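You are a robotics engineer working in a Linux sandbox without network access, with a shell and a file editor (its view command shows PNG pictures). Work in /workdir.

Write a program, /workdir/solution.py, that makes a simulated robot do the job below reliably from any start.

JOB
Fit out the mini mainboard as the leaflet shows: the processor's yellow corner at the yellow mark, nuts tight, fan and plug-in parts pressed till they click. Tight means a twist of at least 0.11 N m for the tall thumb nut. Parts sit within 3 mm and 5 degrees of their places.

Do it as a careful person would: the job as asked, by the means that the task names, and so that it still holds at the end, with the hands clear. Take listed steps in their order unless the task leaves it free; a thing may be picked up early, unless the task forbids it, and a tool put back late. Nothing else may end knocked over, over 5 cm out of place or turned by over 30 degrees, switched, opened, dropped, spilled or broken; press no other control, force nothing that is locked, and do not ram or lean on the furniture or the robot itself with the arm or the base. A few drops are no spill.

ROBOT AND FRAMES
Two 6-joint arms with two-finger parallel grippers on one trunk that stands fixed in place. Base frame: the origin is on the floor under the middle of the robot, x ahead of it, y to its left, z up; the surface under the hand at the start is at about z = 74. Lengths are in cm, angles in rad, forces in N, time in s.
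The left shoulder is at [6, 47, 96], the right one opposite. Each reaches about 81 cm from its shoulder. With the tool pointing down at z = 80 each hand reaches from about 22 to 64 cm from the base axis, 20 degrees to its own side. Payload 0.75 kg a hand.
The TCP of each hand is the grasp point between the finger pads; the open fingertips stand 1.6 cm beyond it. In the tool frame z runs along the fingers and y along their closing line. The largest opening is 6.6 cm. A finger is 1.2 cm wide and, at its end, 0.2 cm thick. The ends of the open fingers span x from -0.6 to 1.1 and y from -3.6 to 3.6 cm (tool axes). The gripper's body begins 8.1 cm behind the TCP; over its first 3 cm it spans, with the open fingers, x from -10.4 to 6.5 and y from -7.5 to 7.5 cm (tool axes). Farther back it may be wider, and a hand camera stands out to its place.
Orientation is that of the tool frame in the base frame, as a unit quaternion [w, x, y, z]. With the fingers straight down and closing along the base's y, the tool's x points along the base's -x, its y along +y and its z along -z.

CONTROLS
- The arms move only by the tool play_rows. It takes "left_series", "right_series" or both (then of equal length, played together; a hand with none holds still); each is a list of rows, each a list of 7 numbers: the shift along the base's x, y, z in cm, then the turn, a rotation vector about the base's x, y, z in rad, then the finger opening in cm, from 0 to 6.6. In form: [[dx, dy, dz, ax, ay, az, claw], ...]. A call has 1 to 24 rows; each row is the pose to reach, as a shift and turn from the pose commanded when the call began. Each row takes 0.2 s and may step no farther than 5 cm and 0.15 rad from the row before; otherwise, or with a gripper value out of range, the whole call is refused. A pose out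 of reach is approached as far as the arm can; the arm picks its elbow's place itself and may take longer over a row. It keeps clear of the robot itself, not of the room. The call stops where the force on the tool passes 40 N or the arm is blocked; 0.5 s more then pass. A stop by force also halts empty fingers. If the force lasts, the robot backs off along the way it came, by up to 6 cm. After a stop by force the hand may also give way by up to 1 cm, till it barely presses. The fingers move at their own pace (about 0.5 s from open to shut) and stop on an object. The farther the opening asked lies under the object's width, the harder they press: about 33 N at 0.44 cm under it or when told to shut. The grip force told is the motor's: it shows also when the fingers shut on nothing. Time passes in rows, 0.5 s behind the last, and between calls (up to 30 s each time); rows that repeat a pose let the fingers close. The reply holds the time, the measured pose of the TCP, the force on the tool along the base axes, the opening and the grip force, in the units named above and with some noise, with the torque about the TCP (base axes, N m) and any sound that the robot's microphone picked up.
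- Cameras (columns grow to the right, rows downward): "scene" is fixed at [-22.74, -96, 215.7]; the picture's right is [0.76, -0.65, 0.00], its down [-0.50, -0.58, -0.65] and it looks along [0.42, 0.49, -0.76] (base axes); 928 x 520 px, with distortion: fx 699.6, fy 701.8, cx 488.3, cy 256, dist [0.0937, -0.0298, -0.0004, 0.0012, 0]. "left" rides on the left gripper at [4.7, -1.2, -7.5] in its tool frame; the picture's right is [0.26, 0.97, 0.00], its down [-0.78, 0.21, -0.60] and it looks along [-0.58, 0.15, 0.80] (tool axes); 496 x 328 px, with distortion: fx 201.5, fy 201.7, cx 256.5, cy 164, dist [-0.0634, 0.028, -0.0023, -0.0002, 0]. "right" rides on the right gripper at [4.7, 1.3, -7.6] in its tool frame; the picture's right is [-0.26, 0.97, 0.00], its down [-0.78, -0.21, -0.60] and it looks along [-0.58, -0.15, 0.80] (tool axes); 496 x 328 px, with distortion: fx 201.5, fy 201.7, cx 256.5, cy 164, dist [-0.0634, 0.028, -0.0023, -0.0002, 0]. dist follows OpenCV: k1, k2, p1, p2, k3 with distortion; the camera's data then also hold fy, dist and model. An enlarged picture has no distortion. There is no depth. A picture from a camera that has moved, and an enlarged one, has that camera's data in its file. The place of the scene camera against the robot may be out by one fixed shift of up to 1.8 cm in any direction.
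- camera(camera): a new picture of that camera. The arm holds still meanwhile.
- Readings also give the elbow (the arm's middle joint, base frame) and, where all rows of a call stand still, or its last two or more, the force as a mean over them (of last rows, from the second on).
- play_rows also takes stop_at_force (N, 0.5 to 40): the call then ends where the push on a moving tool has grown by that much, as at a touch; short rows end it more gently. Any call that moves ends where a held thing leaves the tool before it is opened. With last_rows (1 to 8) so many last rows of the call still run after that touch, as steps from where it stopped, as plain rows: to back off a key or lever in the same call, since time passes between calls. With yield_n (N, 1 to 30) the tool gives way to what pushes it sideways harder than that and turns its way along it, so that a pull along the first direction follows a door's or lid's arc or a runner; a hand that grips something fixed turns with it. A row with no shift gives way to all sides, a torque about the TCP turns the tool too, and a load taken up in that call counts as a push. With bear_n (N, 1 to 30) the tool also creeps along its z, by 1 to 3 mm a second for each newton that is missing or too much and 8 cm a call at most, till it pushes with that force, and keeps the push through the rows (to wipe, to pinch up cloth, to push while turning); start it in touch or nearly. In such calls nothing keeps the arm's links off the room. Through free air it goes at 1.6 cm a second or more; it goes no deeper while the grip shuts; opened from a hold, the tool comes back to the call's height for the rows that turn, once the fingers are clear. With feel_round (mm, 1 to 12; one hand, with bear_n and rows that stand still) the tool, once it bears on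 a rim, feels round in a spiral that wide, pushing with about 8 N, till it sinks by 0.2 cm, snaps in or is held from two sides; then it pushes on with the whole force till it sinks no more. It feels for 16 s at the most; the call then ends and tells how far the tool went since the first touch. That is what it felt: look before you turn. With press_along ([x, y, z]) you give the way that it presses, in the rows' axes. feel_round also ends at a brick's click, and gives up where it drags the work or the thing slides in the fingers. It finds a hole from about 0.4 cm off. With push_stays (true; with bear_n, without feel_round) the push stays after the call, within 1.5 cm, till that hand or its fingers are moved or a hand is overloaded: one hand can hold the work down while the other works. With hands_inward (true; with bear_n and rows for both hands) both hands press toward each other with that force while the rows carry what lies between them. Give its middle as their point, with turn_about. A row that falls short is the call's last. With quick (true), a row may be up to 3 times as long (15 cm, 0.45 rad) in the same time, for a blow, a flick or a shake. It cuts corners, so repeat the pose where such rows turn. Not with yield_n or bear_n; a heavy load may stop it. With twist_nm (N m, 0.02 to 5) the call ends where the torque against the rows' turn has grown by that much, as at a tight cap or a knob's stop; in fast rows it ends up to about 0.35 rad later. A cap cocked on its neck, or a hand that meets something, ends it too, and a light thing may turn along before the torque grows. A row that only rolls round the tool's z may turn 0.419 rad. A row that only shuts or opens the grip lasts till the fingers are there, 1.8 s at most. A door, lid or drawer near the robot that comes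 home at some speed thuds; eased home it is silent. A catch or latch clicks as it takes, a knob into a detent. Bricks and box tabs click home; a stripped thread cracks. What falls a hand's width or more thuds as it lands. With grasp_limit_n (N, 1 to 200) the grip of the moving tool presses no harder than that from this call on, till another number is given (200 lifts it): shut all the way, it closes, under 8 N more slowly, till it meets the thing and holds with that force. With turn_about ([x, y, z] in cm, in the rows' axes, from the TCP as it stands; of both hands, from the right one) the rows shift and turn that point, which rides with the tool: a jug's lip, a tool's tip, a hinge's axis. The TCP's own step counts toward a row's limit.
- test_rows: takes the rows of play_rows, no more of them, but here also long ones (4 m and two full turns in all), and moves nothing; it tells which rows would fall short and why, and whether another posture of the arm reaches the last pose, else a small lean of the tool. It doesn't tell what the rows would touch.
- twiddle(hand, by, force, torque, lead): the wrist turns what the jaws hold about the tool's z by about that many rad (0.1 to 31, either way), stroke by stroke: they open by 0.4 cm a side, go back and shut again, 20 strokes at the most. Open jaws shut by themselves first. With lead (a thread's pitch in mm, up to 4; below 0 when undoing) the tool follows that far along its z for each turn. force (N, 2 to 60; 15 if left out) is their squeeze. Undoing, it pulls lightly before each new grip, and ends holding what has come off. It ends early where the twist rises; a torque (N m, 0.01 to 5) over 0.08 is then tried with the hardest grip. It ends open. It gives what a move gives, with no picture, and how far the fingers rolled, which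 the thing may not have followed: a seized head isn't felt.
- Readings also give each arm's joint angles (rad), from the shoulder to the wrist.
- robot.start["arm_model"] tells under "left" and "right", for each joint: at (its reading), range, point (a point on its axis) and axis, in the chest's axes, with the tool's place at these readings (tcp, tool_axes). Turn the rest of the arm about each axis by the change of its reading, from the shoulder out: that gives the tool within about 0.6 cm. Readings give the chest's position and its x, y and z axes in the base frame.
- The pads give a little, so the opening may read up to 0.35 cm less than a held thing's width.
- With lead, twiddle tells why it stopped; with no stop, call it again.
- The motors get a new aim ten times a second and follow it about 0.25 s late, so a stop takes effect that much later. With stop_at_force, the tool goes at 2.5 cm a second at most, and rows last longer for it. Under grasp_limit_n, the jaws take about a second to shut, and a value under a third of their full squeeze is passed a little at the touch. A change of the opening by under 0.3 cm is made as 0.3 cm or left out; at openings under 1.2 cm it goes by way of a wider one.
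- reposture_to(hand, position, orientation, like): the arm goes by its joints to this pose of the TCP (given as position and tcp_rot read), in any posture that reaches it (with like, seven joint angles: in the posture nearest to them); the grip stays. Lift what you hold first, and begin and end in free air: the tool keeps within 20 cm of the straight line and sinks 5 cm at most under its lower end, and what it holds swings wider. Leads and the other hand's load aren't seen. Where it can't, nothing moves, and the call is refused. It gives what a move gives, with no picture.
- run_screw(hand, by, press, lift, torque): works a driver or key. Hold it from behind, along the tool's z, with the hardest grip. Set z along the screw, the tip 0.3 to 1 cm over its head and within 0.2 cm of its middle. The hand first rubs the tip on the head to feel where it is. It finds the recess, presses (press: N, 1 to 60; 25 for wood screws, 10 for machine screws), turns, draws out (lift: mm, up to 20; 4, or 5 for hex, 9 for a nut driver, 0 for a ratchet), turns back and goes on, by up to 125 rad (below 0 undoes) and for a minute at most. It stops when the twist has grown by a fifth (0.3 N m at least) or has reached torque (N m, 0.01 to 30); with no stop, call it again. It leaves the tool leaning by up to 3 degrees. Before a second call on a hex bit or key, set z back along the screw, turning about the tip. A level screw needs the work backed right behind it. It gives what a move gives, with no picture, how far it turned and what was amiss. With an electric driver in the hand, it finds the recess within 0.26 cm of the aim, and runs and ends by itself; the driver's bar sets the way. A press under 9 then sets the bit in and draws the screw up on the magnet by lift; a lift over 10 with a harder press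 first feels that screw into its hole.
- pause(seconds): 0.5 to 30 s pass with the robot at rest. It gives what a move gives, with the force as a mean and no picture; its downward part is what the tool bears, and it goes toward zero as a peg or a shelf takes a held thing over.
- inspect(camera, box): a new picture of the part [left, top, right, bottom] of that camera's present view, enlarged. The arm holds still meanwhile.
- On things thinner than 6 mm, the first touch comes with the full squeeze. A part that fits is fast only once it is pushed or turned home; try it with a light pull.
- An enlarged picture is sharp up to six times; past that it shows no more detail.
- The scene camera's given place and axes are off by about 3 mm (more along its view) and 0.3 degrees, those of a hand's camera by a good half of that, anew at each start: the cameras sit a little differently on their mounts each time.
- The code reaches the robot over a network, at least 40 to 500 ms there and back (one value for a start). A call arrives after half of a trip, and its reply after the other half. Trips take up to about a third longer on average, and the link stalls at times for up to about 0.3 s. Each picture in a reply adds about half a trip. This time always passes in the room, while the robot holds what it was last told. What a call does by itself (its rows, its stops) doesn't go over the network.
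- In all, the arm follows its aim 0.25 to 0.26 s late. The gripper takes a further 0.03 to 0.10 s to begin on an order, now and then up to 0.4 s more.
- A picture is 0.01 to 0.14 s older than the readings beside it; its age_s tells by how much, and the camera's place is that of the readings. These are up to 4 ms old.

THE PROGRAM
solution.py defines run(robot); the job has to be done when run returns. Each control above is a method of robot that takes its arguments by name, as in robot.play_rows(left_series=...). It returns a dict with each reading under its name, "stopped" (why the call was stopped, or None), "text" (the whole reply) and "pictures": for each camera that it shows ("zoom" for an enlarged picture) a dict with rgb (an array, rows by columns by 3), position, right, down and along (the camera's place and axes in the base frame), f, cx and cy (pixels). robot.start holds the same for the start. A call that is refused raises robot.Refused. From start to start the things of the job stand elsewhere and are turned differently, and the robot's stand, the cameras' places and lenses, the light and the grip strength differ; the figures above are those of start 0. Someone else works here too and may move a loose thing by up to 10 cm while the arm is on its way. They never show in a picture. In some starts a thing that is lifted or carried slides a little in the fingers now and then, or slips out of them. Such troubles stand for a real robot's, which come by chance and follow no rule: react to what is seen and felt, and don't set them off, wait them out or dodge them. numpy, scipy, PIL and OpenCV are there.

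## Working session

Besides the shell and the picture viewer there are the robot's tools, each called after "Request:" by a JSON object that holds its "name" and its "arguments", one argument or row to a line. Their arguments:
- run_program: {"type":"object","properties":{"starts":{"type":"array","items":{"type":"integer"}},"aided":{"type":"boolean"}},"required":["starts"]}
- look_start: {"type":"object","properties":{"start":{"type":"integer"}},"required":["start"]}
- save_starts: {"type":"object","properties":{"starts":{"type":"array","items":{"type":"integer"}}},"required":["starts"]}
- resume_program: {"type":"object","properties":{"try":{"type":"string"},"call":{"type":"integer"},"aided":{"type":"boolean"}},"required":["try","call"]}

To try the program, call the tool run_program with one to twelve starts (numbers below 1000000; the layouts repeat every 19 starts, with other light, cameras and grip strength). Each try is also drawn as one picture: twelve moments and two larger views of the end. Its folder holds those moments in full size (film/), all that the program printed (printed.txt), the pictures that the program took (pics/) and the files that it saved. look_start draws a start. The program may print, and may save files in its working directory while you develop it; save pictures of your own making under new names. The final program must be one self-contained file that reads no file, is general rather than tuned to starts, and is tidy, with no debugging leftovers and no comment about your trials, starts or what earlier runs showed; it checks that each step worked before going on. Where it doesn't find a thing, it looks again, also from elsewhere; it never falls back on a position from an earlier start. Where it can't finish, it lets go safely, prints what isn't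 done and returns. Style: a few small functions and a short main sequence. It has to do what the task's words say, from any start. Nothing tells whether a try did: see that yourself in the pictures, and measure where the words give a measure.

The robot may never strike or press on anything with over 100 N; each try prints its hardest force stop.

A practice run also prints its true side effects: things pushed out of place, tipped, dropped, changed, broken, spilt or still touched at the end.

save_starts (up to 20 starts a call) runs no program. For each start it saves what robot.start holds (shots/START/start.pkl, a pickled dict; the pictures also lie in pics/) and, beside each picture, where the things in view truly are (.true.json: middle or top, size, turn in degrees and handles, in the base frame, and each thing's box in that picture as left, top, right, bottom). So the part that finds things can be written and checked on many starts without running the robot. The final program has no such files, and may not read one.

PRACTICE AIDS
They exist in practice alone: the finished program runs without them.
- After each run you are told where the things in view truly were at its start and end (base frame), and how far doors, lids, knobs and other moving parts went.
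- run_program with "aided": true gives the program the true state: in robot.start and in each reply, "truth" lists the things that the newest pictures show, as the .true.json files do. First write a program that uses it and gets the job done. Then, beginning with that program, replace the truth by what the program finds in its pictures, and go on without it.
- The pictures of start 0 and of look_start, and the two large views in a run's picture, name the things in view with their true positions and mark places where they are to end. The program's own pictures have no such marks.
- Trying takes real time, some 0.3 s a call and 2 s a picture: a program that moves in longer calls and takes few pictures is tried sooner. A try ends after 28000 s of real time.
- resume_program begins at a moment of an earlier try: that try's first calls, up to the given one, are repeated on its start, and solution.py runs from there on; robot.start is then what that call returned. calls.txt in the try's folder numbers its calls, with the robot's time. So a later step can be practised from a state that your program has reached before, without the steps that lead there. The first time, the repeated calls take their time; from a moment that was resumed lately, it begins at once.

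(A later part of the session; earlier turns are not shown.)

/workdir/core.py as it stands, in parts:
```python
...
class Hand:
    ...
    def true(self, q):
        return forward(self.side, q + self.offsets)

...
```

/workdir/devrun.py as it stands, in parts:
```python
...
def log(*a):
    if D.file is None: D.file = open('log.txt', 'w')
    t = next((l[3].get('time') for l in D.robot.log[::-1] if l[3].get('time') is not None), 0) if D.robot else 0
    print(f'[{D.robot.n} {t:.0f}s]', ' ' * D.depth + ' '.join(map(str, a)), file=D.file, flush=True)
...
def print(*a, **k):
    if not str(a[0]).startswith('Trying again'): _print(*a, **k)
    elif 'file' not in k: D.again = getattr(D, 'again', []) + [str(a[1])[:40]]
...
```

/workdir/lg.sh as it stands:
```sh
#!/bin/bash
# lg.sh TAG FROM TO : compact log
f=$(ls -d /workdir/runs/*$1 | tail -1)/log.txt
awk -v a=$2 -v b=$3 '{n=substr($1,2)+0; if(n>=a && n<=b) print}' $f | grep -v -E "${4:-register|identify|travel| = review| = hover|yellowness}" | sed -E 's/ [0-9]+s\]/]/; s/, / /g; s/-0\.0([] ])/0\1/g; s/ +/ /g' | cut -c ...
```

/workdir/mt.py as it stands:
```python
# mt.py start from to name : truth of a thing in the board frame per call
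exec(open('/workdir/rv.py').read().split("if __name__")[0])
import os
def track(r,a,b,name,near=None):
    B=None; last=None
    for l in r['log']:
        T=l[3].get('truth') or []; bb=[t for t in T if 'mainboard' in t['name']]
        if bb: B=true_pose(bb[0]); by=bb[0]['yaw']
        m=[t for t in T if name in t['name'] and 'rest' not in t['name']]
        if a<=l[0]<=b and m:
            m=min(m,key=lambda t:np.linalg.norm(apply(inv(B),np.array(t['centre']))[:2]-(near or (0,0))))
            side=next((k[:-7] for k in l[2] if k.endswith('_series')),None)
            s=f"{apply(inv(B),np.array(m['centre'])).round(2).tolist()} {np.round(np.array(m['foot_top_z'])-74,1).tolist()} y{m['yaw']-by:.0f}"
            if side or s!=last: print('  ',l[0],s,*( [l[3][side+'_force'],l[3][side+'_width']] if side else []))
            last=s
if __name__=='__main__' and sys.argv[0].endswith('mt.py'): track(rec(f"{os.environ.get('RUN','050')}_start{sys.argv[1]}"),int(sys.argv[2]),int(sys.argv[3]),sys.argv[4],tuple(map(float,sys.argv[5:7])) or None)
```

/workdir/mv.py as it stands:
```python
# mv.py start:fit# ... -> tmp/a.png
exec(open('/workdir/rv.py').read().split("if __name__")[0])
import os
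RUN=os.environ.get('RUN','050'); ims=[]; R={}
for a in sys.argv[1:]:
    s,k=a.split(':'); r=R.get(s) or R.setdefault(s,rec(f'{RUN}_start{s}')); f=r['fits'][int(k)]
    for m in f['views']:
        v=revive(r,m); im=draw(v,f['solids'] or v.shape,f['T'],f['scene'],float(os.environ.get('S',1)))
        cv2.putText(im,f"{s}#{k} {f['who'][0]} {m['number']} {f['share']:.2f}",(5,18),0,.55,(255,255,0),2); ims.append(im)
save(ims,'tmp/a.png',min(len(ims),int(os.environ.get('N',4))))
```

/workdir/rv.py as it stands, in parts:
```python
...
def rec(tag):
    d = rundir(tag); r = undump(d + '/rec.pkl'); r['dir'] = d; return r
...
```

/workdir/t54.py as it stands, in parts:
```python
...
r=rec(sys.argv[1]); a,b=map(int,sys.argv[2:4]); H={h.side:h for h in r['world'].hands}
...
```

```bash
cd /workdir; export RUN=060; N=4 python3 mv.py 95:189 107:244 107:282 110:252 111:193 112:51 112:325 112:374 112:404 113:111
```

```text
(no output)
```

View /workdir/tmp/a.png

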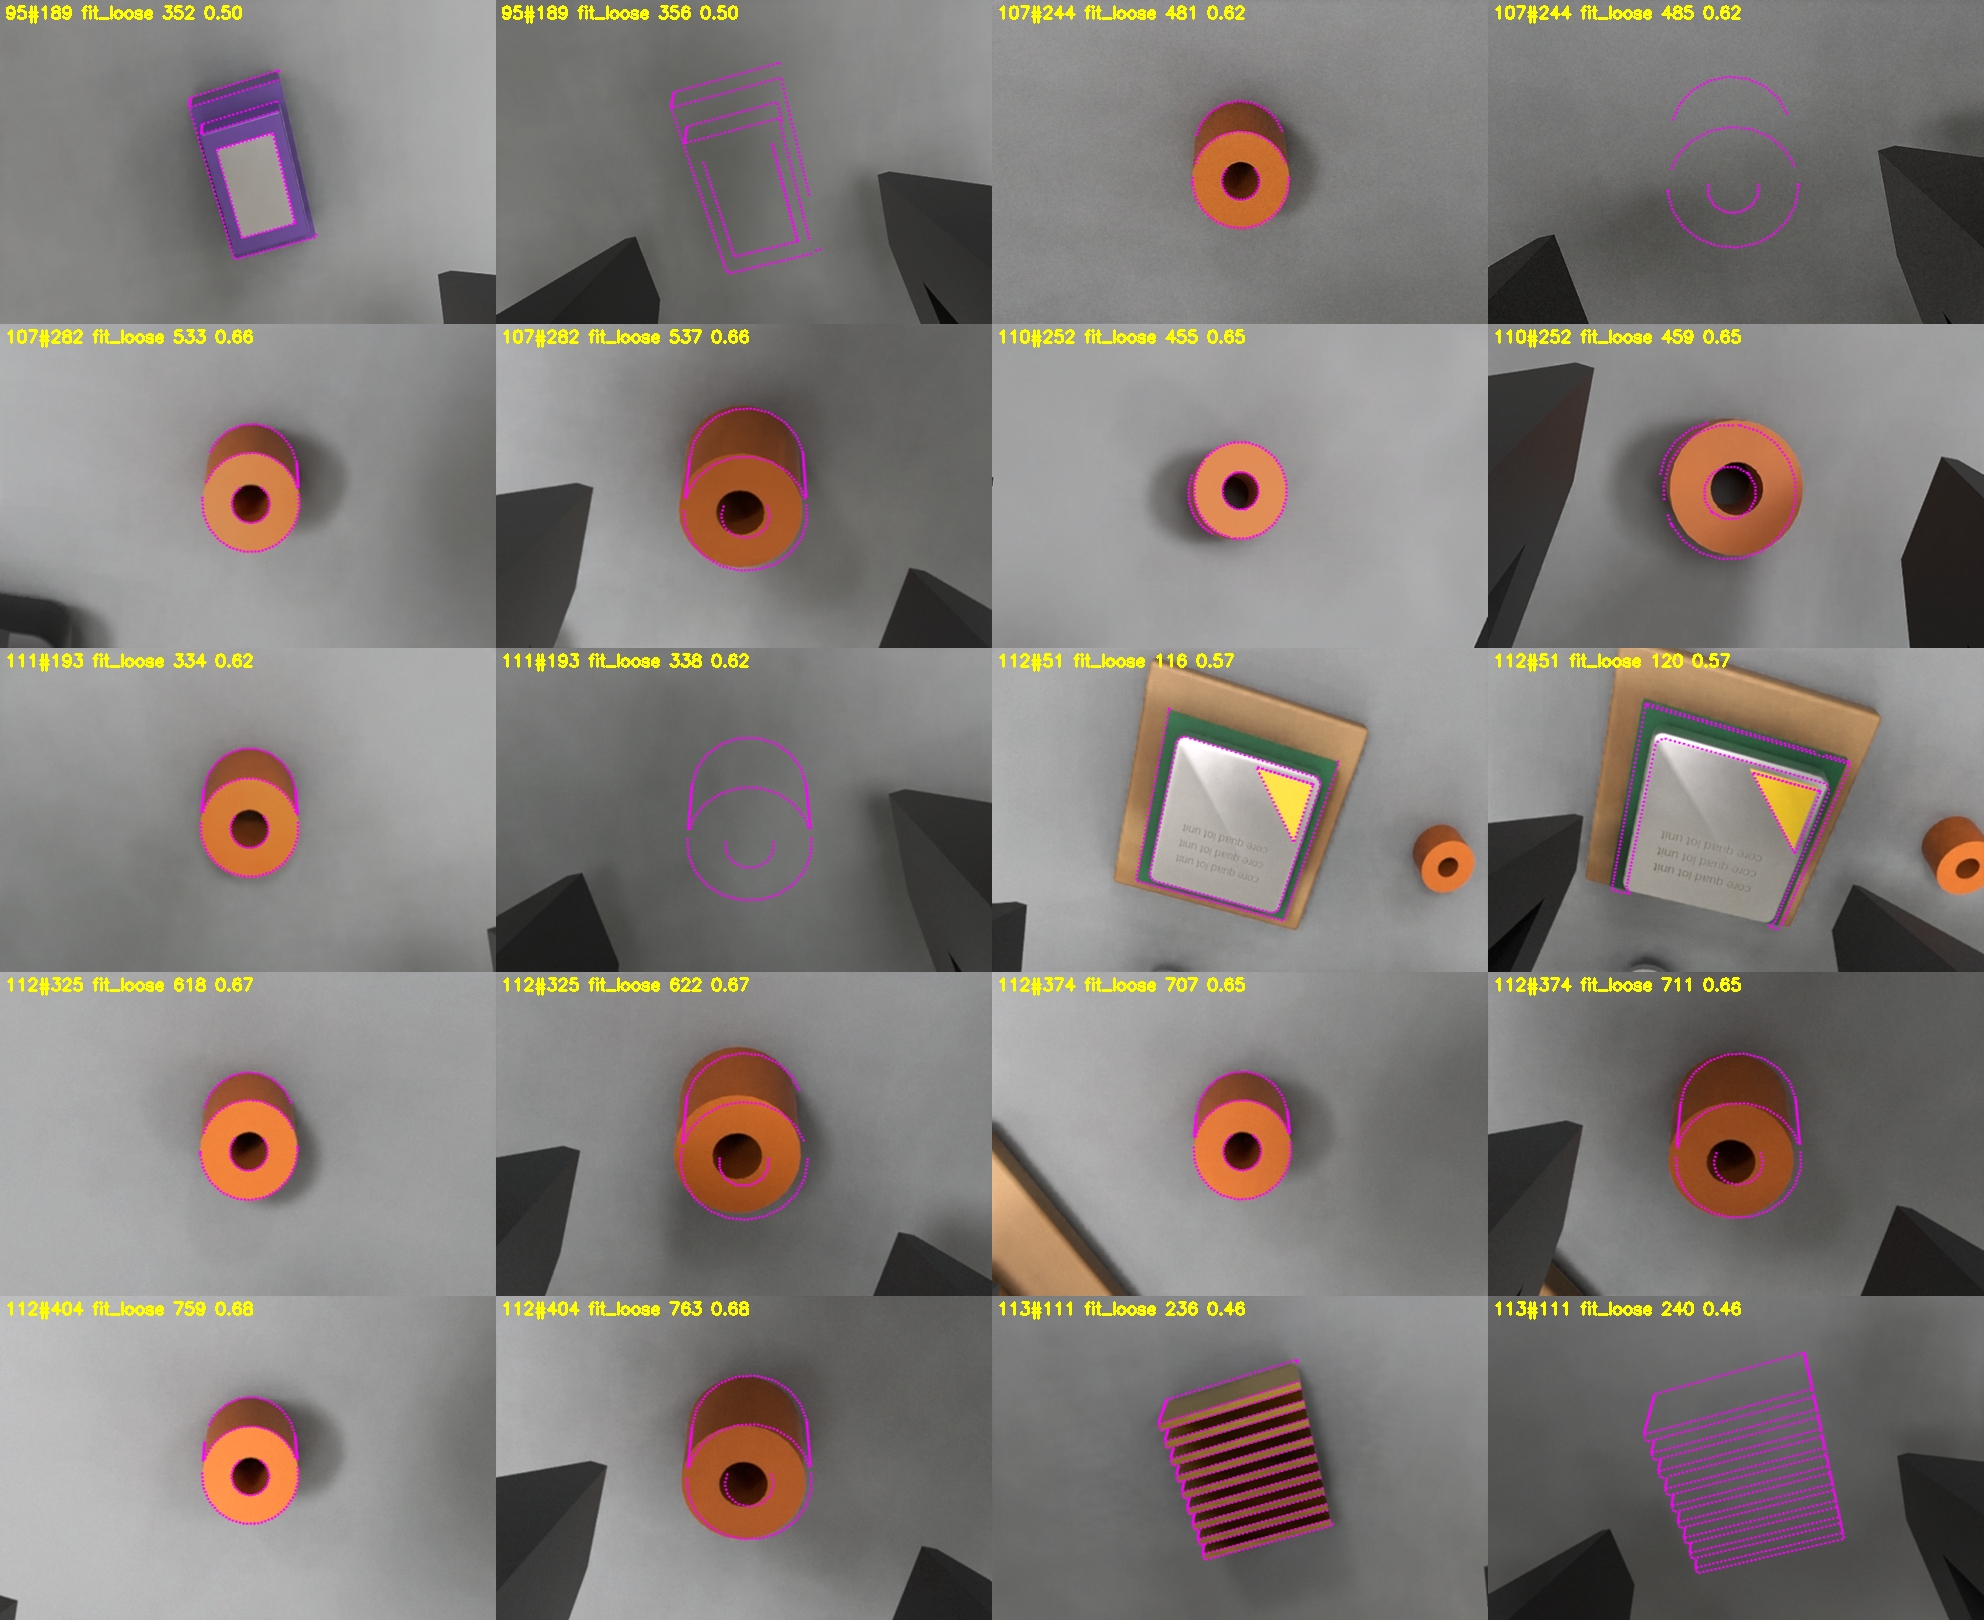

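```bash
cd /workdir; export RUN=060; ./lg.sh 060_start112 335 590 'register|travel|yellowness|by_fins|<listcomp>|fit_loose|line_up|settle|grip|review' | cut -c1-150 | head -90
```

```text
[338] fit#205 fit_about radio [338] share 0.83 moved [0.02 -0.23 0.27] [-0.1 0.0 0.2]
[339] = hover (left radio <-0.00 -0.26 2.01 y90 t4>)
[343] fit#210 fetch radio [343] share 0.48 moved [0 0 0.0] [0.0 0 0.0]
[343] straddle left <28.90 -0.60 76.08 y136 t4> 0.907
[355] = fetch left
[355] put left False -> (True <43.66 14.74 75.60 y88 t0>)
[355] insert left radio <-7.20 1.20 1.60 y180 t0>
[364] fit#216 fit_about radio [362 363] share 0.78 moved [-0.12 0 0.29] [-1.3 0.2 0.2]
[369] peck left <43.44 14.87 75.55 y88 t0> 0.070 -> [0.029 -0.051 0.284]
[372] peck left <43.45 14.85 75.55 y88 t0> 0.094 -> [0.004 -0.036 0.283]
[375] peck left <43.47 14.85 75.55 y88 t0> 0.038 -> [0.015 -0.02 0.295]
[380] fit#222 fit_about radio [378 379] share 0.72 moved [0.01 0.01 -0.01] [-0.3 0.2 0.2]
[386] peck left <43.44 14.93 75.55 y88 t0> 0.023 -> [-0.015 -0.062 0.268]
[392] peck left <43.41 14.99 75.55 y89 t0> 0.022 -> [0.01 -0.121 0.266]
[395] peck left <43.34 15.03 75.55 y89 t0> 0.109 -> [0 -0.067 0.264]
[400] fit#228 fit_about radio [398 399] share 0.74 moved [-0.03 0.02 -0.01] [0.0 0.1 0.1]
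[402] peck left <43.34 14.92 75.60 y89 t0> 0.094 -> [-0.026 0.011 0.212]
[402] sunk_in left <-7.20 1.20 1.60 y180 t0>
[403] push [0 0 -10.0] moved [0.01 -0.01 0.0] [1.31 7.14 1.8] slant 0.2 read [0.9 0.6 10.0] 
[404] push [0 0 -3.0] moved [-0.01 0.01 0.01] [1.3 7.15 1.81] slant 0.2 read [-0.1 0.8 3.1] 
[408] fit#232 fit_about radio [406 407] share 0.78 moved [0.02 0.01 0.0] [0 0.2 0.0]
[408] misplacement () <43.29 14.99 75.55 y89 t0> <43.34 14.96 75.81 y89 t0> -> (0.065 0.262)
[408] = sunk_in False
[411] peck left <43.27 15.00 75.55 y89 t0> 0.008 -> [0.037 -0.02 0.257]
[416] peck left <43.28 15.02 75.55 y89 t0> 0.034 -> [-0.003 -0.031 0.271]
[421] fit#238 fit_about radio [419 420] share 0.75 moved [0.0 0.0 0.01] [-0.2 0.1 0.0]
[423] peck left <43.21 14.96 75.57 y89 t0> 0.048 -> [0.017 0.006 0.243]
[426] peck left <43.15 15.00 75.57 y89 t0> 0.128 -> [0.058 0.007 0.232]
[426] sunk_in left <-7.20 1.20 1.60 y180 t0>
[427] push [0 0 -10.0] moved [0 0 -0.01] [1.32 7.15 1.8] slant 0.2 read [0.3 -0.8 10.0] 
[428] push [0 0 -3.0] moved [-0.01 0.02 0.01] [1.31 7.17 1.81] slant 0.2 read [-1.2 0.4 0.5] 
[432] fit#243 fit_about radio [430 431] share 0.79 moved [0 0.0 0] [-0.5 0.1 0]
[432] misplacement () <43.13 15.07 75.53 y89 t0> <43.17 15.05 75.79 y89 t0> -> (0.047 0.266)
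[432] = sunk_in False
[441] peck left <43.11 15.13 75.53 y89 t0> 0.075 -> [0.066 -0.065 0.257]
[441] !! insert Setback the radio didn't go in
[441] withdraw 
[442] push [0.0 0.0 0.0] moved [0.02 -0.02 0] [1.36 7.16 1.84] slant 0 read [0.2 0.1 1.2] 
[443] push [0.0 0.0 0.0] moved [-0.07 0.08 0.08] read [-1.4 -0.2 1.4] 
[448] put left False -> (True <43.12 15.06 75.60 y89 t0>)
[448] insert left radio <-7.20 1.20 1.60 y180 t0>
[457] fit#250 fit_about radio [455 456] share 0.72 moved [0 -0.01 0.03] [-0.1 0 0.0]
[459] peck left <43.11 15.07 75.56 y89 t0> 0.070 -> [0.032 -0.034 0.251]
[467] peck left <43.11 15.10 75.56 y90 t0> 0.089 -> [-0.007 -0.067 0.271]
[472] peck left <43.12 15.10 75.56 y90 t0> 0.094 -> [-0.016 -0.037 0.282]
[477] fit#256 fit_about radio [475 476] share 0.74 moved [-0.02 0.01 -0.03] [0.1 0.0 0]
[482] peck left <43.01 15.15 75.56 y90 t0> 0.075 -> [0.058 -0.08 0.23]
[482] sunk_in left <-7.20 1.20 1.60 y180 t0>
[483] push [0 0 -10.0] moved [0.0 0.0 0.0] [1.25 7.13 1.81] slant 0.4 read [-0.1 0.0 9.3] 
[484] push [0 0 -3.0] moved [-0.03 0.07 0.01] [1.22 7.21 1.83] slant 0.5 read [-2.0 1.8 0.7] 
[488] fit#260 fit_about radio [486 487] share 0.79 moved [0.01 0.0 0.01] [-0.1 0.1 0]
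[488] misplacement () <43.03 15.12 75.54 y90 t0> <43.07 15.11 75.80 y90 t0> -> (0.046 0.264)
[488] = sunk_in False
[491] peck left <43.05 15.15 75.54 y90 t0> 0.051 -> [0.039 -0.082 0.27]
[503] peck left <42.97 15.19 75.54 y90 t0> 0.132 -> [0.035 -0.059 0.257]
[508] fit#266 fit_about radio [506 507] share 0.68 moved [-0.01 0.01 -0.01] [0.1 0 0.0]
[513] peck left <43.04 15.18 75.56 y90 t0> 0.114 -> [-0.058 0.004 0.235]
[513] sunk_in left <-7.20 1.20 1.60 y180 t0>
[514] push [0 0 -10.0] moved [0.02 -0.01 -0.01] [1.22 7.23 1.81] slant 0.1 read [-0.1 0.2 11.7] 
[515] push [0 0 -3.0] moved [-0.01 0.04 0.01] [1.2 7.27 1.82] slant 0.3 read [-1.9 1.9 0.3] 
[519] fit#270 fit_about radio [517 518] share 0.76 moved [0.02 0.0 0.0] [-0.1 0.0 0.0]
[519] misplacement () <42.96 15.17 75.54 y90 t0> <42.98 15.20 75.80 y90 t0> -> (0.043 0.263)
[519] = sunk_in False
[525] peck left <42.98 15.17 75.54 y90 t0> -0.023 -> [0.037 -0.031 0.255]
[530] peck left <43.02 15.27 75.54 y90 t0> 0.060 -> [-0.012 -0.109 0.245]
[535] fit#276 fit_about radio [533 534] share 0.72 moved [-0.01 -0.01 0.01] [-0.1 -0.1 0.0]
[537] peck left <42.95 15.18 75.54 y90 t0> 0.088 -> [-0.005 0.003 0.272]
[540] peck left <42.92 15.32 75.55 y90 t0> 0.096 -> [-0.004 -0.107 0.261]
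[543] peck left <42.95 15.25 75.54 y90 t0> 0.056 -> [0.01 -0.052 0.263]
[543] !! insert Setback the radio didn't go in
[543] withdraw 
[544] push [0.0 0.0 0.0] moved [-0.01 -0.02 0.02] [1.21 7.16 1.86] slant 0.4 read [-0.9 1.5 -0.6] 
[545] push [0.0 0.0 0.0] moved [-0.03 0.02 0.04] read [-0.4 0.0 -0.8] 
[550] put left True -> (False <36.11 20.75 74.00 y30 t0>)
[550] lay_down left <36.11 20.75 74.00 y30 t0>
[552] fit#279 fit_about radio [552] share 0.68 moved [0.0 0.01 0.0] [-0.8 -0.1 -0.1]
[552] fit#280 fit_about radio [552] share 0.72 moved [0.04 -0.04 0.51] [1.0 -0.1 0]
[552] fit#281 fit_about radio [552] share 0.68 moved [0.28 -0.5 0.04] [-0.6 -0.1 -0.1]
[552] fit#282 fit_about radio [552] share 0.70 moved [-0.28 0.51 -0.03] [-0.9 -0.1 -0.1]
[552] fit#283 fit_about radio [552] share 0.17 moved [-0.25 0.49 -0.23] [1.7 0.0 0.1]
[552] fit#284 fit_about radio [552] share 0.32 moved [-0.12 0.23 -0.05] [-0.6 0 0.0]
[555] push [0 0 -2.0] moved [0.02 -0.02 0.02] [-5.31 12.54 0.12] slant -0.5 read [0.2 0.1 1.7] 
[557] let_go left -> radio
[557] fetch radio
[557] hover radio
[560] fit#294 fit_about radio [560] share 0.84 moved [0.05 0.06 0.01] [0.0 0.0 0.3]
[561] = hover (left radio <-0.00 -0.26 2.01 y90 t4>)
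[565] fit#299 fetch radio [565] share 0.31 moved [0.0 0 0.0] [0.0 0.0 0.0]
[565] straddle left <36.62 20.39 76.05 y120 t4> 0.906
[569] = fetch left
```

```bash
cd /workdir; export RUN=060; ./lg.sh 060_start112 336 364 'register|travel|yellowness|by_fins|<listcomp>' | cut -c1-150 | head -60; ./lg.sh 060_start112 565 600 'register|travel|yellowness|by_fins|<listcomp>' | cut -c1-150 | head -40
```

```text
[337] grip left 4.6 -> 4.6 0.1
[337] review left radio
[338] fit#201 fit_loose memory [338] share 0.92 moved [0.08 -0.23 0.13] [0.3 0.4 0.6]
[338] fit#202 fit_loose memory [338] share 0.86 moved [0.05 -0.04 0.01] [-0.2 0.1 0.1]
[338] fit#203 fit_loose memory rack [338] share 0.88 moved [0.31 -0.28 0.14] [0.2 0.1 -0.7]
[338] fit#204 fit_loose memory rack [338] share 0.86 moved [0.08 -0.07 0.01] [0.2 0.2 0.1]
[338] fit#205 fit_about radio [338] share 0.83 moved [0.02 -0.23 0.27] [-0.1 0.0 0.2]
[339] fit#206 fit_loose radio [338 339] share 0.80 moved [-0.01 0.01 0.05] [-0.1 0 -0.1]
[339] fit#207 fit_loose radio [338 339] share 0.75 moved [0.09 -0.06 0.03] [-0.1 0 0.1]
[339] = review 
[339] = hover (left radio <-0.00 -0.26 2.01 y90 t4>)
[340] grip left 3.3 -> 3.3 0.2
[342] settle left <28.92 -0.58 78.04 y135 t4> 0.200 -> [0.046 0.025 0.063]
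[343] fit#208 fit_loose radio [339 343] share 0.52 moved [-0.08 0 0.19] [-0.1 0 0.1]
[343] fit#209 fit_loose radio [339 343] share 0.56 moved [0.06 -0.02 0.07] [-0.3 0.0 0.3]
[343] fit#210 fetch radio [343] share 0.48 moved [0 0 0.0] [0.0 0 0.0]
[343] straddle left <28.90 -0.60 76.08 y136 t4> 0.907
[353] settle left <28.90 -0.60 76.08 y136 t4> 0.090 -> [-0.137 0.1 -0.194]
[354] grip left 0 -> 1.48 31.0
[355] = fetch left
[355] put left False -> (True <43.66 14.74 75.60 y88 t0>)
[355] insert left radio <-7.20 1.20 1.60 y180 t0>
[359] line_up left <-7.20 1.20 1.60 y180 t0> 1.350 True
[364] fit#216 fit_about radio [362 363] share 0.78 moved [-0.12 0 0.29] [-1.3 0.2 0.2]
[565] fit#297 fit_loose radio [561 565] share 0.60 moved [-0.01 0.01 0.06] [0.1 -0.1 0.0]
[565] fit#298 fit_loose radio [561 565] share 0.60 moved [0.01 -0.01 0.05] [-0.1 -0.1 0]
[565] fit#299 fetch radio [565] share 0.31 moved [0.0 0 0.0] [0.0 0.0 0.0]
[565] straddle left <36.62 20.39 76.05 y120 t4> 0.906
[567] settle left <36.62 20.39 76.05 y120 t4> 0.090 -> [0.013 -0.012 0.023]
[568] grip left 0 -> 1.48 31.9
[569] = fetch left
[569] put left False -> (True <42.89 15.22 75.60 y90 t0>)
[569] insert left radio <-7.20 1.20 1.60 y180 t0>
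[573] line_up left <-7.20 1.20 1.60 y180 t0> 1.350 True
[578] fit#305 fit_about radio [576 577] share 0.72 moved [-0.04 -0.01 0.02] [-1.2 -0.2 0]
[579] settle left <43.05 15.37 78.23 y-180 t2> 0.150 -> [0.026 -0.149 -0.038]
[581] peck left <42.89 15.23 75.55 y90 t0> 0.070 -> [0.072 -0.057 0.143]
[581] sunk_in left <-7.20 1.20 1.60 y180 t0>
[582] push [0 0 -10.0] moved [0 -0.01 -0.03] [1.24 7.14 1.7] slant 0.1 read [0.1 0.3 10.3] 
[583] push [0 0 -3.0] moved [-0.02 0.03 0.03] [1.22 7.17 1.74] slant 0.1 read [-0.3 0.4 1.2] 
[587] fit#309 fit_about radio [585 586] share 0.79 moved [-0.01 0 -0.01] [-0.4 -0.1 0]
[587] misplacement () <42.87 15.25 75.56 y90 t0> <42.90 15.24 75.69 y90 t0> -> (0.041 0.140)
[587] = sunk_in True
[588] push [0 0 -2.0] moved [0.05 -0.04 0.0] [1.26 7.16 1.71] slant -0.3 read [1.5 -1.4 0.4] 
[589] grip left 2.38 -> 2.39 0.0
[590] let_go left -> radio
[590] inspect left radio 0.085
[594] fit#313 inspect radio [592 593] share 0.93 moved [0.02 -0.02 0.02] [0.4 0.4 -0.3]
[594] misplacement () <42.93 15.28 75.54 y-90 t0> <42.95 15.27 75.65 y-90 t0> -> (0.034 0.124)
[594] = inspect 0.107
[594] = insert 0.107
[594] click_in radio
[594] best_press radio -> (left <0.00 0.26 2.91 y-90 t4>)
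[598] grip left 0 -> 0.0 24.6
```

```bash
cd /workdir; for s in 95 96 97 100 102 106 107 109 110 111 112 113; do grep -E 'settle.* 0.090 ->' runs/060_start$s/log.txt | sed -E 's/.*-> //' | python3 -c "
import sys
v=[eval(l) for l in sys.stdin]
print($s,len(v),[[round(x,2) for x in a] for a in v if max(map(abs,a))>.09])"; done
```

```text
95 22 [[-0.2, 0.32, 0.09]]
96 20 []
97 22 [[0.03, 0.03, -0.1], [0.19, -0.03, 0.43], [0.1, -0.17, 0.12], [-0.04, 0.09, -0.13], [-0.0, -0.1, -0.01]]
100 21 [[0.01, 0.0, 0.1], [-0.08, -0.1, -0.08], [-0.09, 0.02, -0.1], [-0.13, -0.08, -0.06], [0.03, 0.16, -0.15]]
102 20 [[0.03, -0.05, 0.16]]
106 17 [[0.14, -0.04, 0.23], [0.11, -0.02, -0.08]]
107 23 [[0.14, 0.11, -0.04], [-0.09, 0.15, -0.17], [0.01, -0.17, -0.23], [-0.09, 0.06, -0.0]]
109 21 [[0.22, 0.05, 0.22]]
110 20 [[-0.15, 0.23, -0.33], [0.06, -0.11, 0.05], [0.09, 0.11, 0.27]]
111 19 [[-0.06, -0.02, 0.13]]
112 20 [[-0.14, 0.1, -0.19], [-0.17, -0.05, 0.1], [0.07, 0.15, -0.13], [0.01, 0.15, 0.11]]
113 20 [[0.07, 0.04, 0.14]]
```

```bash
cd /workdir; cat t54.py; cat > t72.py <<'EOF'
exec(open('/workdir/rv.py').read().split("if __name__")[0])
import re
for s in sys.argv[2:]:
    tag=f'{sys.argv[1]}_start{s}'; r=rec(tag); W=r['world']; H={h.side:h for h in W.hands}
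    for l in open(f'/workdir/runs/{tag}/log.txt'):
        m=re.match(r'\[(\d+) .*settle (\w+) .* 0.090 -> (.*)',l)
        if m and max(map(abs,eval(m[3])))>.13:
            n=int(m[1]); h=H[m[2]]
            P=[p for p in r['plays'] if n-9<=p['n']<=n]
            print(s,n,'q',P[-1]['q'].round(2))
            for p in P[1::2]:
                print('   ',(h.true(p['q'])-h.true(p['path'][-1]))[:3,3].round(2),((p['q']-p['path'][-1])*1e3).round(0),(p['trim']*1e3).round(0))
EOF
python3 t72.py 060 112 107 110 | cut -c1-120
```

```text
exec(open('/workdir/rv.py').read().split("if __name__")[0])
r=rec(sys.argv[1]); a,b=map(int,sys.argv[2:4]); H={h.side:h for h in r['world'].hands}
for p in r['plays']:
    if a<=p['n']<=b and p['held']:
        h=H[p['side']]; T=h.true(p['q']); W=h.true(p['path'][-1]); l=[l for l in r['log'] if l[0]==p['n']][0][3]
        print(p['n'],p['who'],'tcp',T[:3,3].round(2),'miss',(T-W)[:3,3].round(2),'dq',((p['q']-p['path'][-1])*1000).round(0),'F',l[p['side']+'_force'])
112 353 q [-1.13  0.83  1.3  -0.01  0.95 -0.37]
    [0.03 0.1  0.08] [ 1. -2.  1. -0.  3. -5.] [0. 0. 0. 0. 0. 0.]
    [ 0.1  -0.18  0.23] [  1.  -6.   3.  -3. -10.   8.] [-1.  1. -1.  0. -2.  2.]
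    [ 0.06 -0.14  0.06] [  1.  -2.   3.  -3. -11.   0.] [-1.  4. -2.  2.  3. -2.]
    [-0.07  0.06 -0.18] [-1.  7. -7.  2. 10. -2.] [-2.  5. -4.  3.  9. -2.]
    [-0.14  0.1  -0.19] [-1.  3.  1. -2.  3.  1.] [-1.  2. -0.  2.  4. -1.]
112 647 q [-0.1   0.7   1.57 -0.01  0.64 -0.11]
    [ 0.1  -0.06  0.09] [-1. -2.  1.  0. -5. -1.] [0. 0. 0. 0. 0. 0.]
    [-0.22 -0.03 -0.26] [-1.  6. -3. -0. 11. -1.] [ 1.  1. -0. -0.  3.  0.]
    [-0.03 -0.09  0.02] [-1. -2.  3. -4. -4.  2.] [ 1. -2.  1. -0. -3.  1.]
    [ 0.26 -0.1   0.18] [-1. -2. -1. -2. -9.  1.] [ 2. -1. -1.  2. -1. -0.]
    [-0.17 -0.05  0.1 ] [-0. -7. 11. -4. -6.  1.] [ 2. -0.  0.  3.  3. -1.]
112 1101 q [ 0.87  0.98  1.03 -0.28  0.99  0.99]
    [-0.15  0.04  0.03] [ 2.  1. -3.  2.  8. -0.] [0. 0. 0. 0. 0. 0.]
    [-0.07 -0.06  0.12] [ 1. -8. 12. -5. -6.  5.] [-1. -0.  2. -1. -4.  0.]
    [-0.07 -0.05 -0.21] [ 1.  5. -2. -2.  4. -0.] [-2.  3. -4.  2. -1. -2.]
    [-0.13 -0.05 -0.15] [-0. -2.  9.  4. -7. -3.] [-2.  1. -3.  3. -3. -2.]
    [ 0.08  0.15 -0.13] [-0.  6. -8.  3. -2. -4.] [-2.  2. -8.  0.  0. -1.]
112 1459 q [ 1.04  0.68  1.57 -0.51  0.7   1.22]
    [0.13 0.   0.19] [-1. -4.  1. -5. -1.  5.] [0. 0. 0. 0. 0. 0.]
    [-0.14 -0.05 -0.28] [ -0.   6.  -3.  10.   3. -15.] [ 1.  2. -0.  2.  0. -2.]
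    [0.07 0.1  0.04] [-0.  2. -6.  1.  3. -1.] [ 1. -1.  1. -3. -1.  5.]
    [ 0.12 -0.04  0.12] [-0. -1. -2. -6.  4. 12.] [ 1. -2.  4. -3. -3.  5.]
    [0.01 0.16 0.11] [ -1.  -3.   2.   3. -10.  -2.] [ 1. -2.  5. -0. -5. -1.]
107 131 q [ 1.01  1.01  0.93 -0.24  0.91  0.75]
    [-0.05 -0.01 -0.04] [ 1.  1. -1. -2.  3. -3.] [-1. -1. -3.  1.  3. -6.]
    [ 0.02 -0.04  0.01] [-1. -1.  2.  0. -1.  3.] [-1.  2. -8. -0.  5. -2.]
    [ 0.09 -0.13 -0.03] [-1.  1. -1. -3.  5. -0.] [-0.  3. -6. -3.  2.  4.]
    [ 0.14  0.03 -0.03] [ -2.   9. -19.   4.  15.  -2.] [-0.  5. -6. -4.  2.  7.]
107 562 q [-0.59  0.78  1.42  0.16  0.79 -0.79]
    [ 0.   -0.2   0.03] [-3.  0. -1.  1. -3.  3.] [0. 0. 0. 0. 0. 0.]
    [-0.08  0.13 -0.03] [-0.  1. -2.  4. 10. -8.] [ 1. -0.  1. -0.  2. -1.]
    [ 0.04 -0.19  0.18] [-0. -3. -1. -8. -3. 10.] [ 2. -1.  2. -2. -3.  3.]
    [0.1  0.02 0.05] [-0. -0. -0.  7. -2. -5.] [ 2.  1.  2.  2. -2. -2.]
    [-0.09  0.15 -0.17] [ 0.  2.  3.  4.  2. -7.] [ 2.  1.  2. -1. -1.  0.]
107 592 q [ 1.11  0.86  1.25 -0.2   0.96  1.22]
    [0.05 0.1  0.03] [-1. -1.  0.  2. -6. -0.] [0. 0. 0. 0. 0. 0.]
    [-0.08 -0.19 -0.09] [-1. -2.  8.  2. -1. -8.] [ 0.  0. -0. -1.  3.  0.]
    [0.06 0.1  0.  ] [-1.  1. -2.  1. -3. -2.] [ 1.  2. -4. -2.  3.  4.]
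    [0.07 0.03 0.17] [-1. -3. -1.  1.  1. -3.] [ 1.  1. -3. -3.  5.  5.]
    [ 0.01 -0.17 -0.23] [-0.  8. -8. -2. 14. -1.] [ 2.  3. -3. -3.  5.  7.]
110 337 q [-1.01  0.95  1.11 -0.04  0.7   0.04]
    [ 0.16 -0.18  0.27] [  1.  -4.   1.  -3. -11.   2.] [-0. -2. -1. -1. -5.  2.]
    [ 0.11 -0.2   0.32] [ 1. -3. -3. -5. -3.  5.] [-1. -0. -2. -0.  0.  1.]
    [ 0.12 -0.11  0.23] [  1.  -4.   4.  -1. -10.  -1.] [-1.  1. -0.  3.  2. -1.]
    [ 0.09  0.14 -0.19] [ 0.  5. -4. 10.  7. -5.] [-2.  3. -2.  3.  7. -1.]
    [-0.15  0.23 -0.33] [ 0.  3.  4. -2.  6.  2.] [-2.  1.  0. -2.  3.  2.]
110 1492 q [ 0.68  1.01  0.99 -0.39  0.88  0.1 ]
    [0.05 0.24 0.28] [ 1. -2. -6.  5.  2.  0.] [ 1. -2. -0.  1. -4. -0.]
    [-0.13  0.05  0.25] [ 2. -7.  5.  1.  3. -3.] [-0. -1.  2. -1. -5. -1.]
    [0.04 0.12 0.26] [ 2. -5.  1. -4. -2.  5.] [-1.  3.  0. -2. -7.  1.]
    [0.11 0.15 0.26] [  0.   1. -12.   5.   8.  -9.] [-2.  5. -1.  0. -6. -1.]
    [0.09 0.11 0.27] [-0. -5.  1.  1. -4. -2.] [ -2.   4.   6.  -2. -10.   3.]
```

```bash
cd /workdir; cat sl.py; python3 sl.py 050 055 056 057 058 059 060 2>&1 | cut -c1-230 | tail -50
```

```text
import sys,glob; A=sys.argv[1:]; sys.argv=['x']
exec(open('/workdir/mt.py').read().split("if __name__=='__main__' and")[0])
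for d in sorted(sum([glob.glob(f'runs/{a}_start*/log.txt') for a in A],[])):
    t=open(d).read()
    if 'left the tool' not in t: continue
    tag=d.split('/')[1]
    try: r=rec(tag)
    except Exception as e: print(tag,'?'); continue
    L=r['log']
    for i,l in enumerate(L):
        if 'left the tool' in str(l[3].get('stopped')):
            side=next(k[:-7] for k in l[2] if k.endswith('_series')); p=np.array(l[3][side+'_position'])
            p0=next(np.array(m[3][side+'_position']) for m in L[i-1::-1] if side+'_position' in m[3])
            before=min(L[i-1][3]['truth'],key=lambda t:np.linalg.norm(t['centre']-p0)); olds=[t['centre'] for t in L[i-1][3]['truth'] if t is not before]
            after=next(([t for t in m[3]['truth'] if t['name']==before['name'] and min(np.linalg.norm(np.subtract(t['centre'],o)) for o in olds)>.3] for m in L[i+3:i+4]),None)
            print(tag,l[0],before['name'],'from',before['centre'],'t',before['tilt'],'rows',len(l[2][side+'_series']),l[3]['stopped'][11:17],'hand',p.round(1),'->',[(t['centre'],t['tilt']) for t in after or []])
050_start59 606 gold heat sink from [46.8, 9.9, 76.8] t 0 rows 18 row 9  hand [42.6 21.5 97.1] -> [([47.1, 25.1, 75.2], 22)]
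050_start59 2307 red memory module from [50.9, -0.1, 76.5] t 46 rows 2 row 1  hand [46.3 -0.9 78.6] -> [([50.9, 0.1, 76.5], 47)]
050_start60 128 processor from [31.2, 18.0, 78.2] t 26 rows 12 row 1  hand [31.5 17.8 81.3] -> [([30.7, 18.5, 75.7], 0)]
050_start60 472 blue drive from [24.0, -38.2, 99.9] t 7 rows 11 row 8  hand [ 30.5 -36.6  84.4] -> [([27.6, -36.3, 74.6], 0)]
050_start62 1735 small fan from [48.2, 35.9, 78.7] t 0 rows 15 row 8  hand [53.8 17.4 83.7] -> [([53.0, 25.8, 74.6], 0)]
050_start77 985 tall thumb nut from [44.1, 4.6, 78.4] t 0 rows 22 row 7  hand [45.8  6.  81. ] -> [([44.0, 4.6, 78.4], 0)]
055_start79 680 tall thumb nut from [42.5, -2.3, 78.4] t 0 rows 19 row 15 hand [43.9 -2.8 80.7] -> [([41.8, -3.7, 78.4], 0)]
055_start80 1246 tall thumb nut from [38.2, 1.7, 78.4] t 0 rows 22 row 10 hand [37.1  1.3 80.8] -> [([38.7, 1.3, 78.4], 0), ([46.2, 1.3, 78.4], 0), ([38.7, 8.8, 78.4], 0), ([46.2, 8.8, 78.4], 0)]
055_start84 1213 tall thumb nut from [42.1, 7.5, 78.4] t 0 rows 22 row 12 hand [41.6  7.5 80.7] -> [([50.9, 0.0, 78.4], 0), ([50.3, 7.5, 78.4], 0), ([42.9, 6.9, 78.4], 0)]
055_start86 218 blue drive from [26.1, -45.6, 78.6] t 0 rows 16 row 11 hand [ 35.2 -19.   83.3] -> [([29.3, -23.4, 74.6], 180)]
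055_start87 939 orange spacer from [27.8, 37.7, 99.7] t 31 rows 21 row 6  hand [ 30.7  35.  100. ] -> [([17.2, 35.7, 0.6], 90)]
056_start69 185 red memory module from [45.7, -16.7, 77.5] t 8 rows 3 row 1  hand [ 50.2 -17.2  81.4] -> [([45.7, -16.1, 77.5], 13)]
056_start76 286 red memory module from [44.1, -8.7, 77.4] t 13 rows 2 row 2  hand [44.5 -8.4 81. ] -> [([44.2, -7.7, 76.5], 56)]
059_start39 181 gold heat sink from [32.9, -21.8, 74.8] t 0 rows 14 row 1  hand [ 27.2 -37.8 102. ] -> [([32.9, -21.8, 74.8], 0)]
060_start106 1275 tall thumb nut from [39.5, 2.0, 78.4] t 0 rows 22 row 11 hand [39.   1.7 81.1] -> [([48.4, -5.6, 78.4], 0), ([40.3, 1.2, 78.4], 0), ([47.7, 1.9, 78.4], 0), ([40.9, -6.3, 78.4], 0)]
060_start107 196 gold heat sink from [38.3, -14.1, 82.5] t 0 rows 5 row 5  hand [ 38.5 -13.9  79.9] -> [([38.5, -14.1, 76.5], 0)]
060_start109 125 processor from [35.4, 16.7, 75.7] t 0 rows 5 row 5  hand [35.5 16.6 81.5] -> [([35.4, 16.6, 75.7], 0)]
060_start109 303 blue drive from [67.7, -28.6, 78.1] t 7 rows 24 row 5  hand [ 67.  -31.   87.4] -> [([66.3, -35.0, 74.6], 0)]
060_start109 380 blue drive from [66.6, -35.1, 74.6] t 0 rows 6 row 6  hand [ 66.  -35.6  79.9] -> [([66.3, -35.2, 74.6], 0)]
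060_start109 770 tall thumb nut from [50.2, -24.6, 80.4] t 0 rows 16 row 9  hand [ 39.8 -10.4  83.6] -> [([42.9, -15.0, 74.9], 78)]
060_start110 1204 tall thumb nut from [54.7, 6.8, 78.4] t 0 rows 6 row 6  hand [55.1  7.7 82.2] -> [([54.9, 6.7, 78.4], 0)]
060_start110 1605 tall thumb nut from [46.1, 6.3, 78.4] t 0 rows 22 row 11 hand [46.   6.3 81.1] -> [([47.3, 5.7, 78.4], 0), ([55.0, -1.5, 78.4], 0), ([54.8, 6.0, 78.4], 0), ([47.5, -1.8, 78.4], 0)]
060_start113 127 processor from [38.2, 16.4, 75.7] t 0 rows 6 row 6  hand [38.2 16.8 81.5] -> [([38.2, 16.7, 75.7], 0)]
060_start113 837 tall thumb nut from [51.6, -4.9, 78.6] t 0 rows 8 row 8  hand [53.3 -6.2 81.1] -> [([51.6, -5.0, 78.6], 0)]
060_start113 876 tall thumb nut from [51.3, -5.6, 78.5] t 0 rows 8 row 8  hand [52.9 -7.1 81.2] -> [([51.1, -5.9, 78.5], 0)]
060_start95 226 blue drive from [39.4, -34.9, 74.6] t 0 rows 5 row 5  hand [ 39.9 -34.2  79.9] -> [([39.5, -35.0, 74.6], 0)]
060_start97 1701 red memory module from [47.7, -7.0, 76.2] t 1 rows 5 row 5  hand [46.  -6.9 81.3] -> [([47.5, -7.0, 76.2], 0)]
```

```bash
cd /workdir; cat src/1_geometry.py | sed -n 1,135p; cat ed.py; cat e42.py
```

```text
"""Fits out the mini mainboard: finds the parts with the hand cameras, seats them in the leaflet's order and checks each."""
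from collections import namedtuple

import cv2
import numpy as np
from scipy.optimize import least_squares
from scipy.spatial import ConvexHull
from scipy.spatial.transform import Rotation

X, Y, Z = np.eye(3)
CHANCE = np.random.default_rng(0)


class Setback(Exception):
    """A step went wrong, and may be tried again after a new look."""


def unit(v):
    return v / (np.linalg.norm(v, axis=-1, keepdims=True) + 1e-12)


def pose(at=(0, 0, 0), turn=(0, 0, 0)):
    T = np.eye(4)
    T[:3, 3] = at
    T[:3, :3] = turn if np.ndim(turn) == 2 else Rotation.from_rotvec(turn).as_matrix()
    return T


def inv(T):
    return pose(-T[:3, 3] @ T[:3, :3], T[:3, :3].T)


def apply(T, points):
    return points @ T[:3, :3].T + T[:3, 3]


def offset(A, B):
    """Shift and turn that lead from pose A to pose B, in A's axes."""
    D = inv(A) @ B
    return np.r_[D[:3, 3], Rotation.from_matrix(D[:3, :3]).as_rotvec()]


def nudged(T, d):
    return T @ pose(d[:3], d[3:6])


def shifted(T, by):
    return pose(by) @ T


def angle(A, B):
    """The angle between orientations, one or many."""
    return np.arccos(np.clip(((A[..., :3, :3] * B[..., :3, :3]).sum((-1, -2)) - 1) / 2, -1, 1))


def levelled(T, height):
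    return pose([*T[:2, 3], height], Z * np.arctan2(T[1, 0], T[0, 0]))


def spin(axis, by):
    K, by = np.cross(np.eye(3), axis), np.asarray(by)[..., None, None]
    return np.eye(3) + np.sin(by) * K + (1 - np.cos(by)) * (K @ K)


def turns(count, fold=1):
    return np.array([pose(turn=Z * 2 * np.pi / fold * k / count) for k in range(count)])


def spread_about(T, pivot, shift, turn):
    """The doubt about pose T, if it may be shifted along and turned about the axes of `pivot`."""
    A = inv(T) @ pivot
    R = A[:3, :3]
    return np.block([[R * shift, np.cross(A[:3, 3], R.T).T * turn], [R * 0, R * turn]])


def corners(solids, T=np.eye(4)):
    return apply(T, np.vstack([solid.corners for solid in solids]))


def middle(solids, T=np.eye(4)):
    points = corners(solids)
    return apply(T, (points.min(0) + points.max(0)) / 2)


def cloud(solids, grow=0.):
    """Points all through the box that holds a thing."""
    points = corners(solids)
    return grid(*np.linspace(points.min(0) - grow, points.max(0) + grow, 7).T).reshape(-1, 3)


def around(point, reach):
    return point + reach * np.array([X, Y, -X, -Y])


def grid(*axes):
    return np.stack(np.meshgrid(*axes, indexing='ij'), -1)


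class Solid:
    """A convex body. Its colour is relative to the bench; None marks one that only hides things."""

    def __init__(self, corners, colour=None, sides=None):
        self.corners = np.array(corners, float)
        self.colour, self.sides = colour, sides
        hull = ConvexHull(self.corners)
        self.planes = np.unique(hull.equations.round(6), axis=0)
        edges = [(*np.delete(tri, k), i, j) for i, tri in enumerate(hull.simplices)
                 for k, j in enumerate(hull.neighbors[i])
                 if j > i and hull.equations[i, :3] @ hull.equations[j, :3] < 0.9999]
        a, b, i, j = np.array(edges).T
        self.ends = np.sort([a, b], axis=0).T
        self.faces = np.stack([hull.equations[i, :3], hull.equations[j, :3]], 1)
        self.middle = self.corners.mean(0)
        self.radius = np.linalg.norm(self.corners - self.middle, axis=1).max()


def prism(outline, z0, z1, *colours):
    return Solid([(x, y, z) for z in (z0, z1) for x, y in outline], *colours)


def box(x, y, half_x, half_y, z0, z1, *colours, cut=0):
    corner = [(half_x, half_y - cut), (half_x - cut, half_y)][:2 if cut else 1]
    return prism([(x + i * a, y + j * b) for a, b in corner for i in (-1, 1) for j in (-1, 1)], z0, z1, *colours)


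def drum(x, y, radius, z0, z1, *colours, n=20, taper=0):
    ring = spin(Z, np.arange(n) * 2 * np.pi / n) @ X * 2 / (1 + np.cos(np.pi / n))
    return Solid(np.vstack([ring * radius + (x, y, z0), ring * (radius - taper) + (x, y, z1)]), *colours)


def rim(x, y, half_x, half_y, wall, z0, z1, *colours):
    return [box(x + s * (half_x + wall / 2), y, wall / 2, half_y + wall, z0, z1, *colours) for s in (-1, 1)] + \
           [box(x, y + s * (half_y + wall / 2), half_x + wall, wall / 2, z0, z1, *colours) for s in (-1, 1)]


def sub(f,a,b):
    import glob
    f=glob.glob('/workdir/src/'+f+'*')[0] if '.' not in f else f
    s=open(f).read(); assert s.count(a)==1,(f,a[:60],s.count(a)); open(f,'w').write(s.replace(a,b))
ONLY=['memory']; MINUTES=22; ATTEMPTS=2
```

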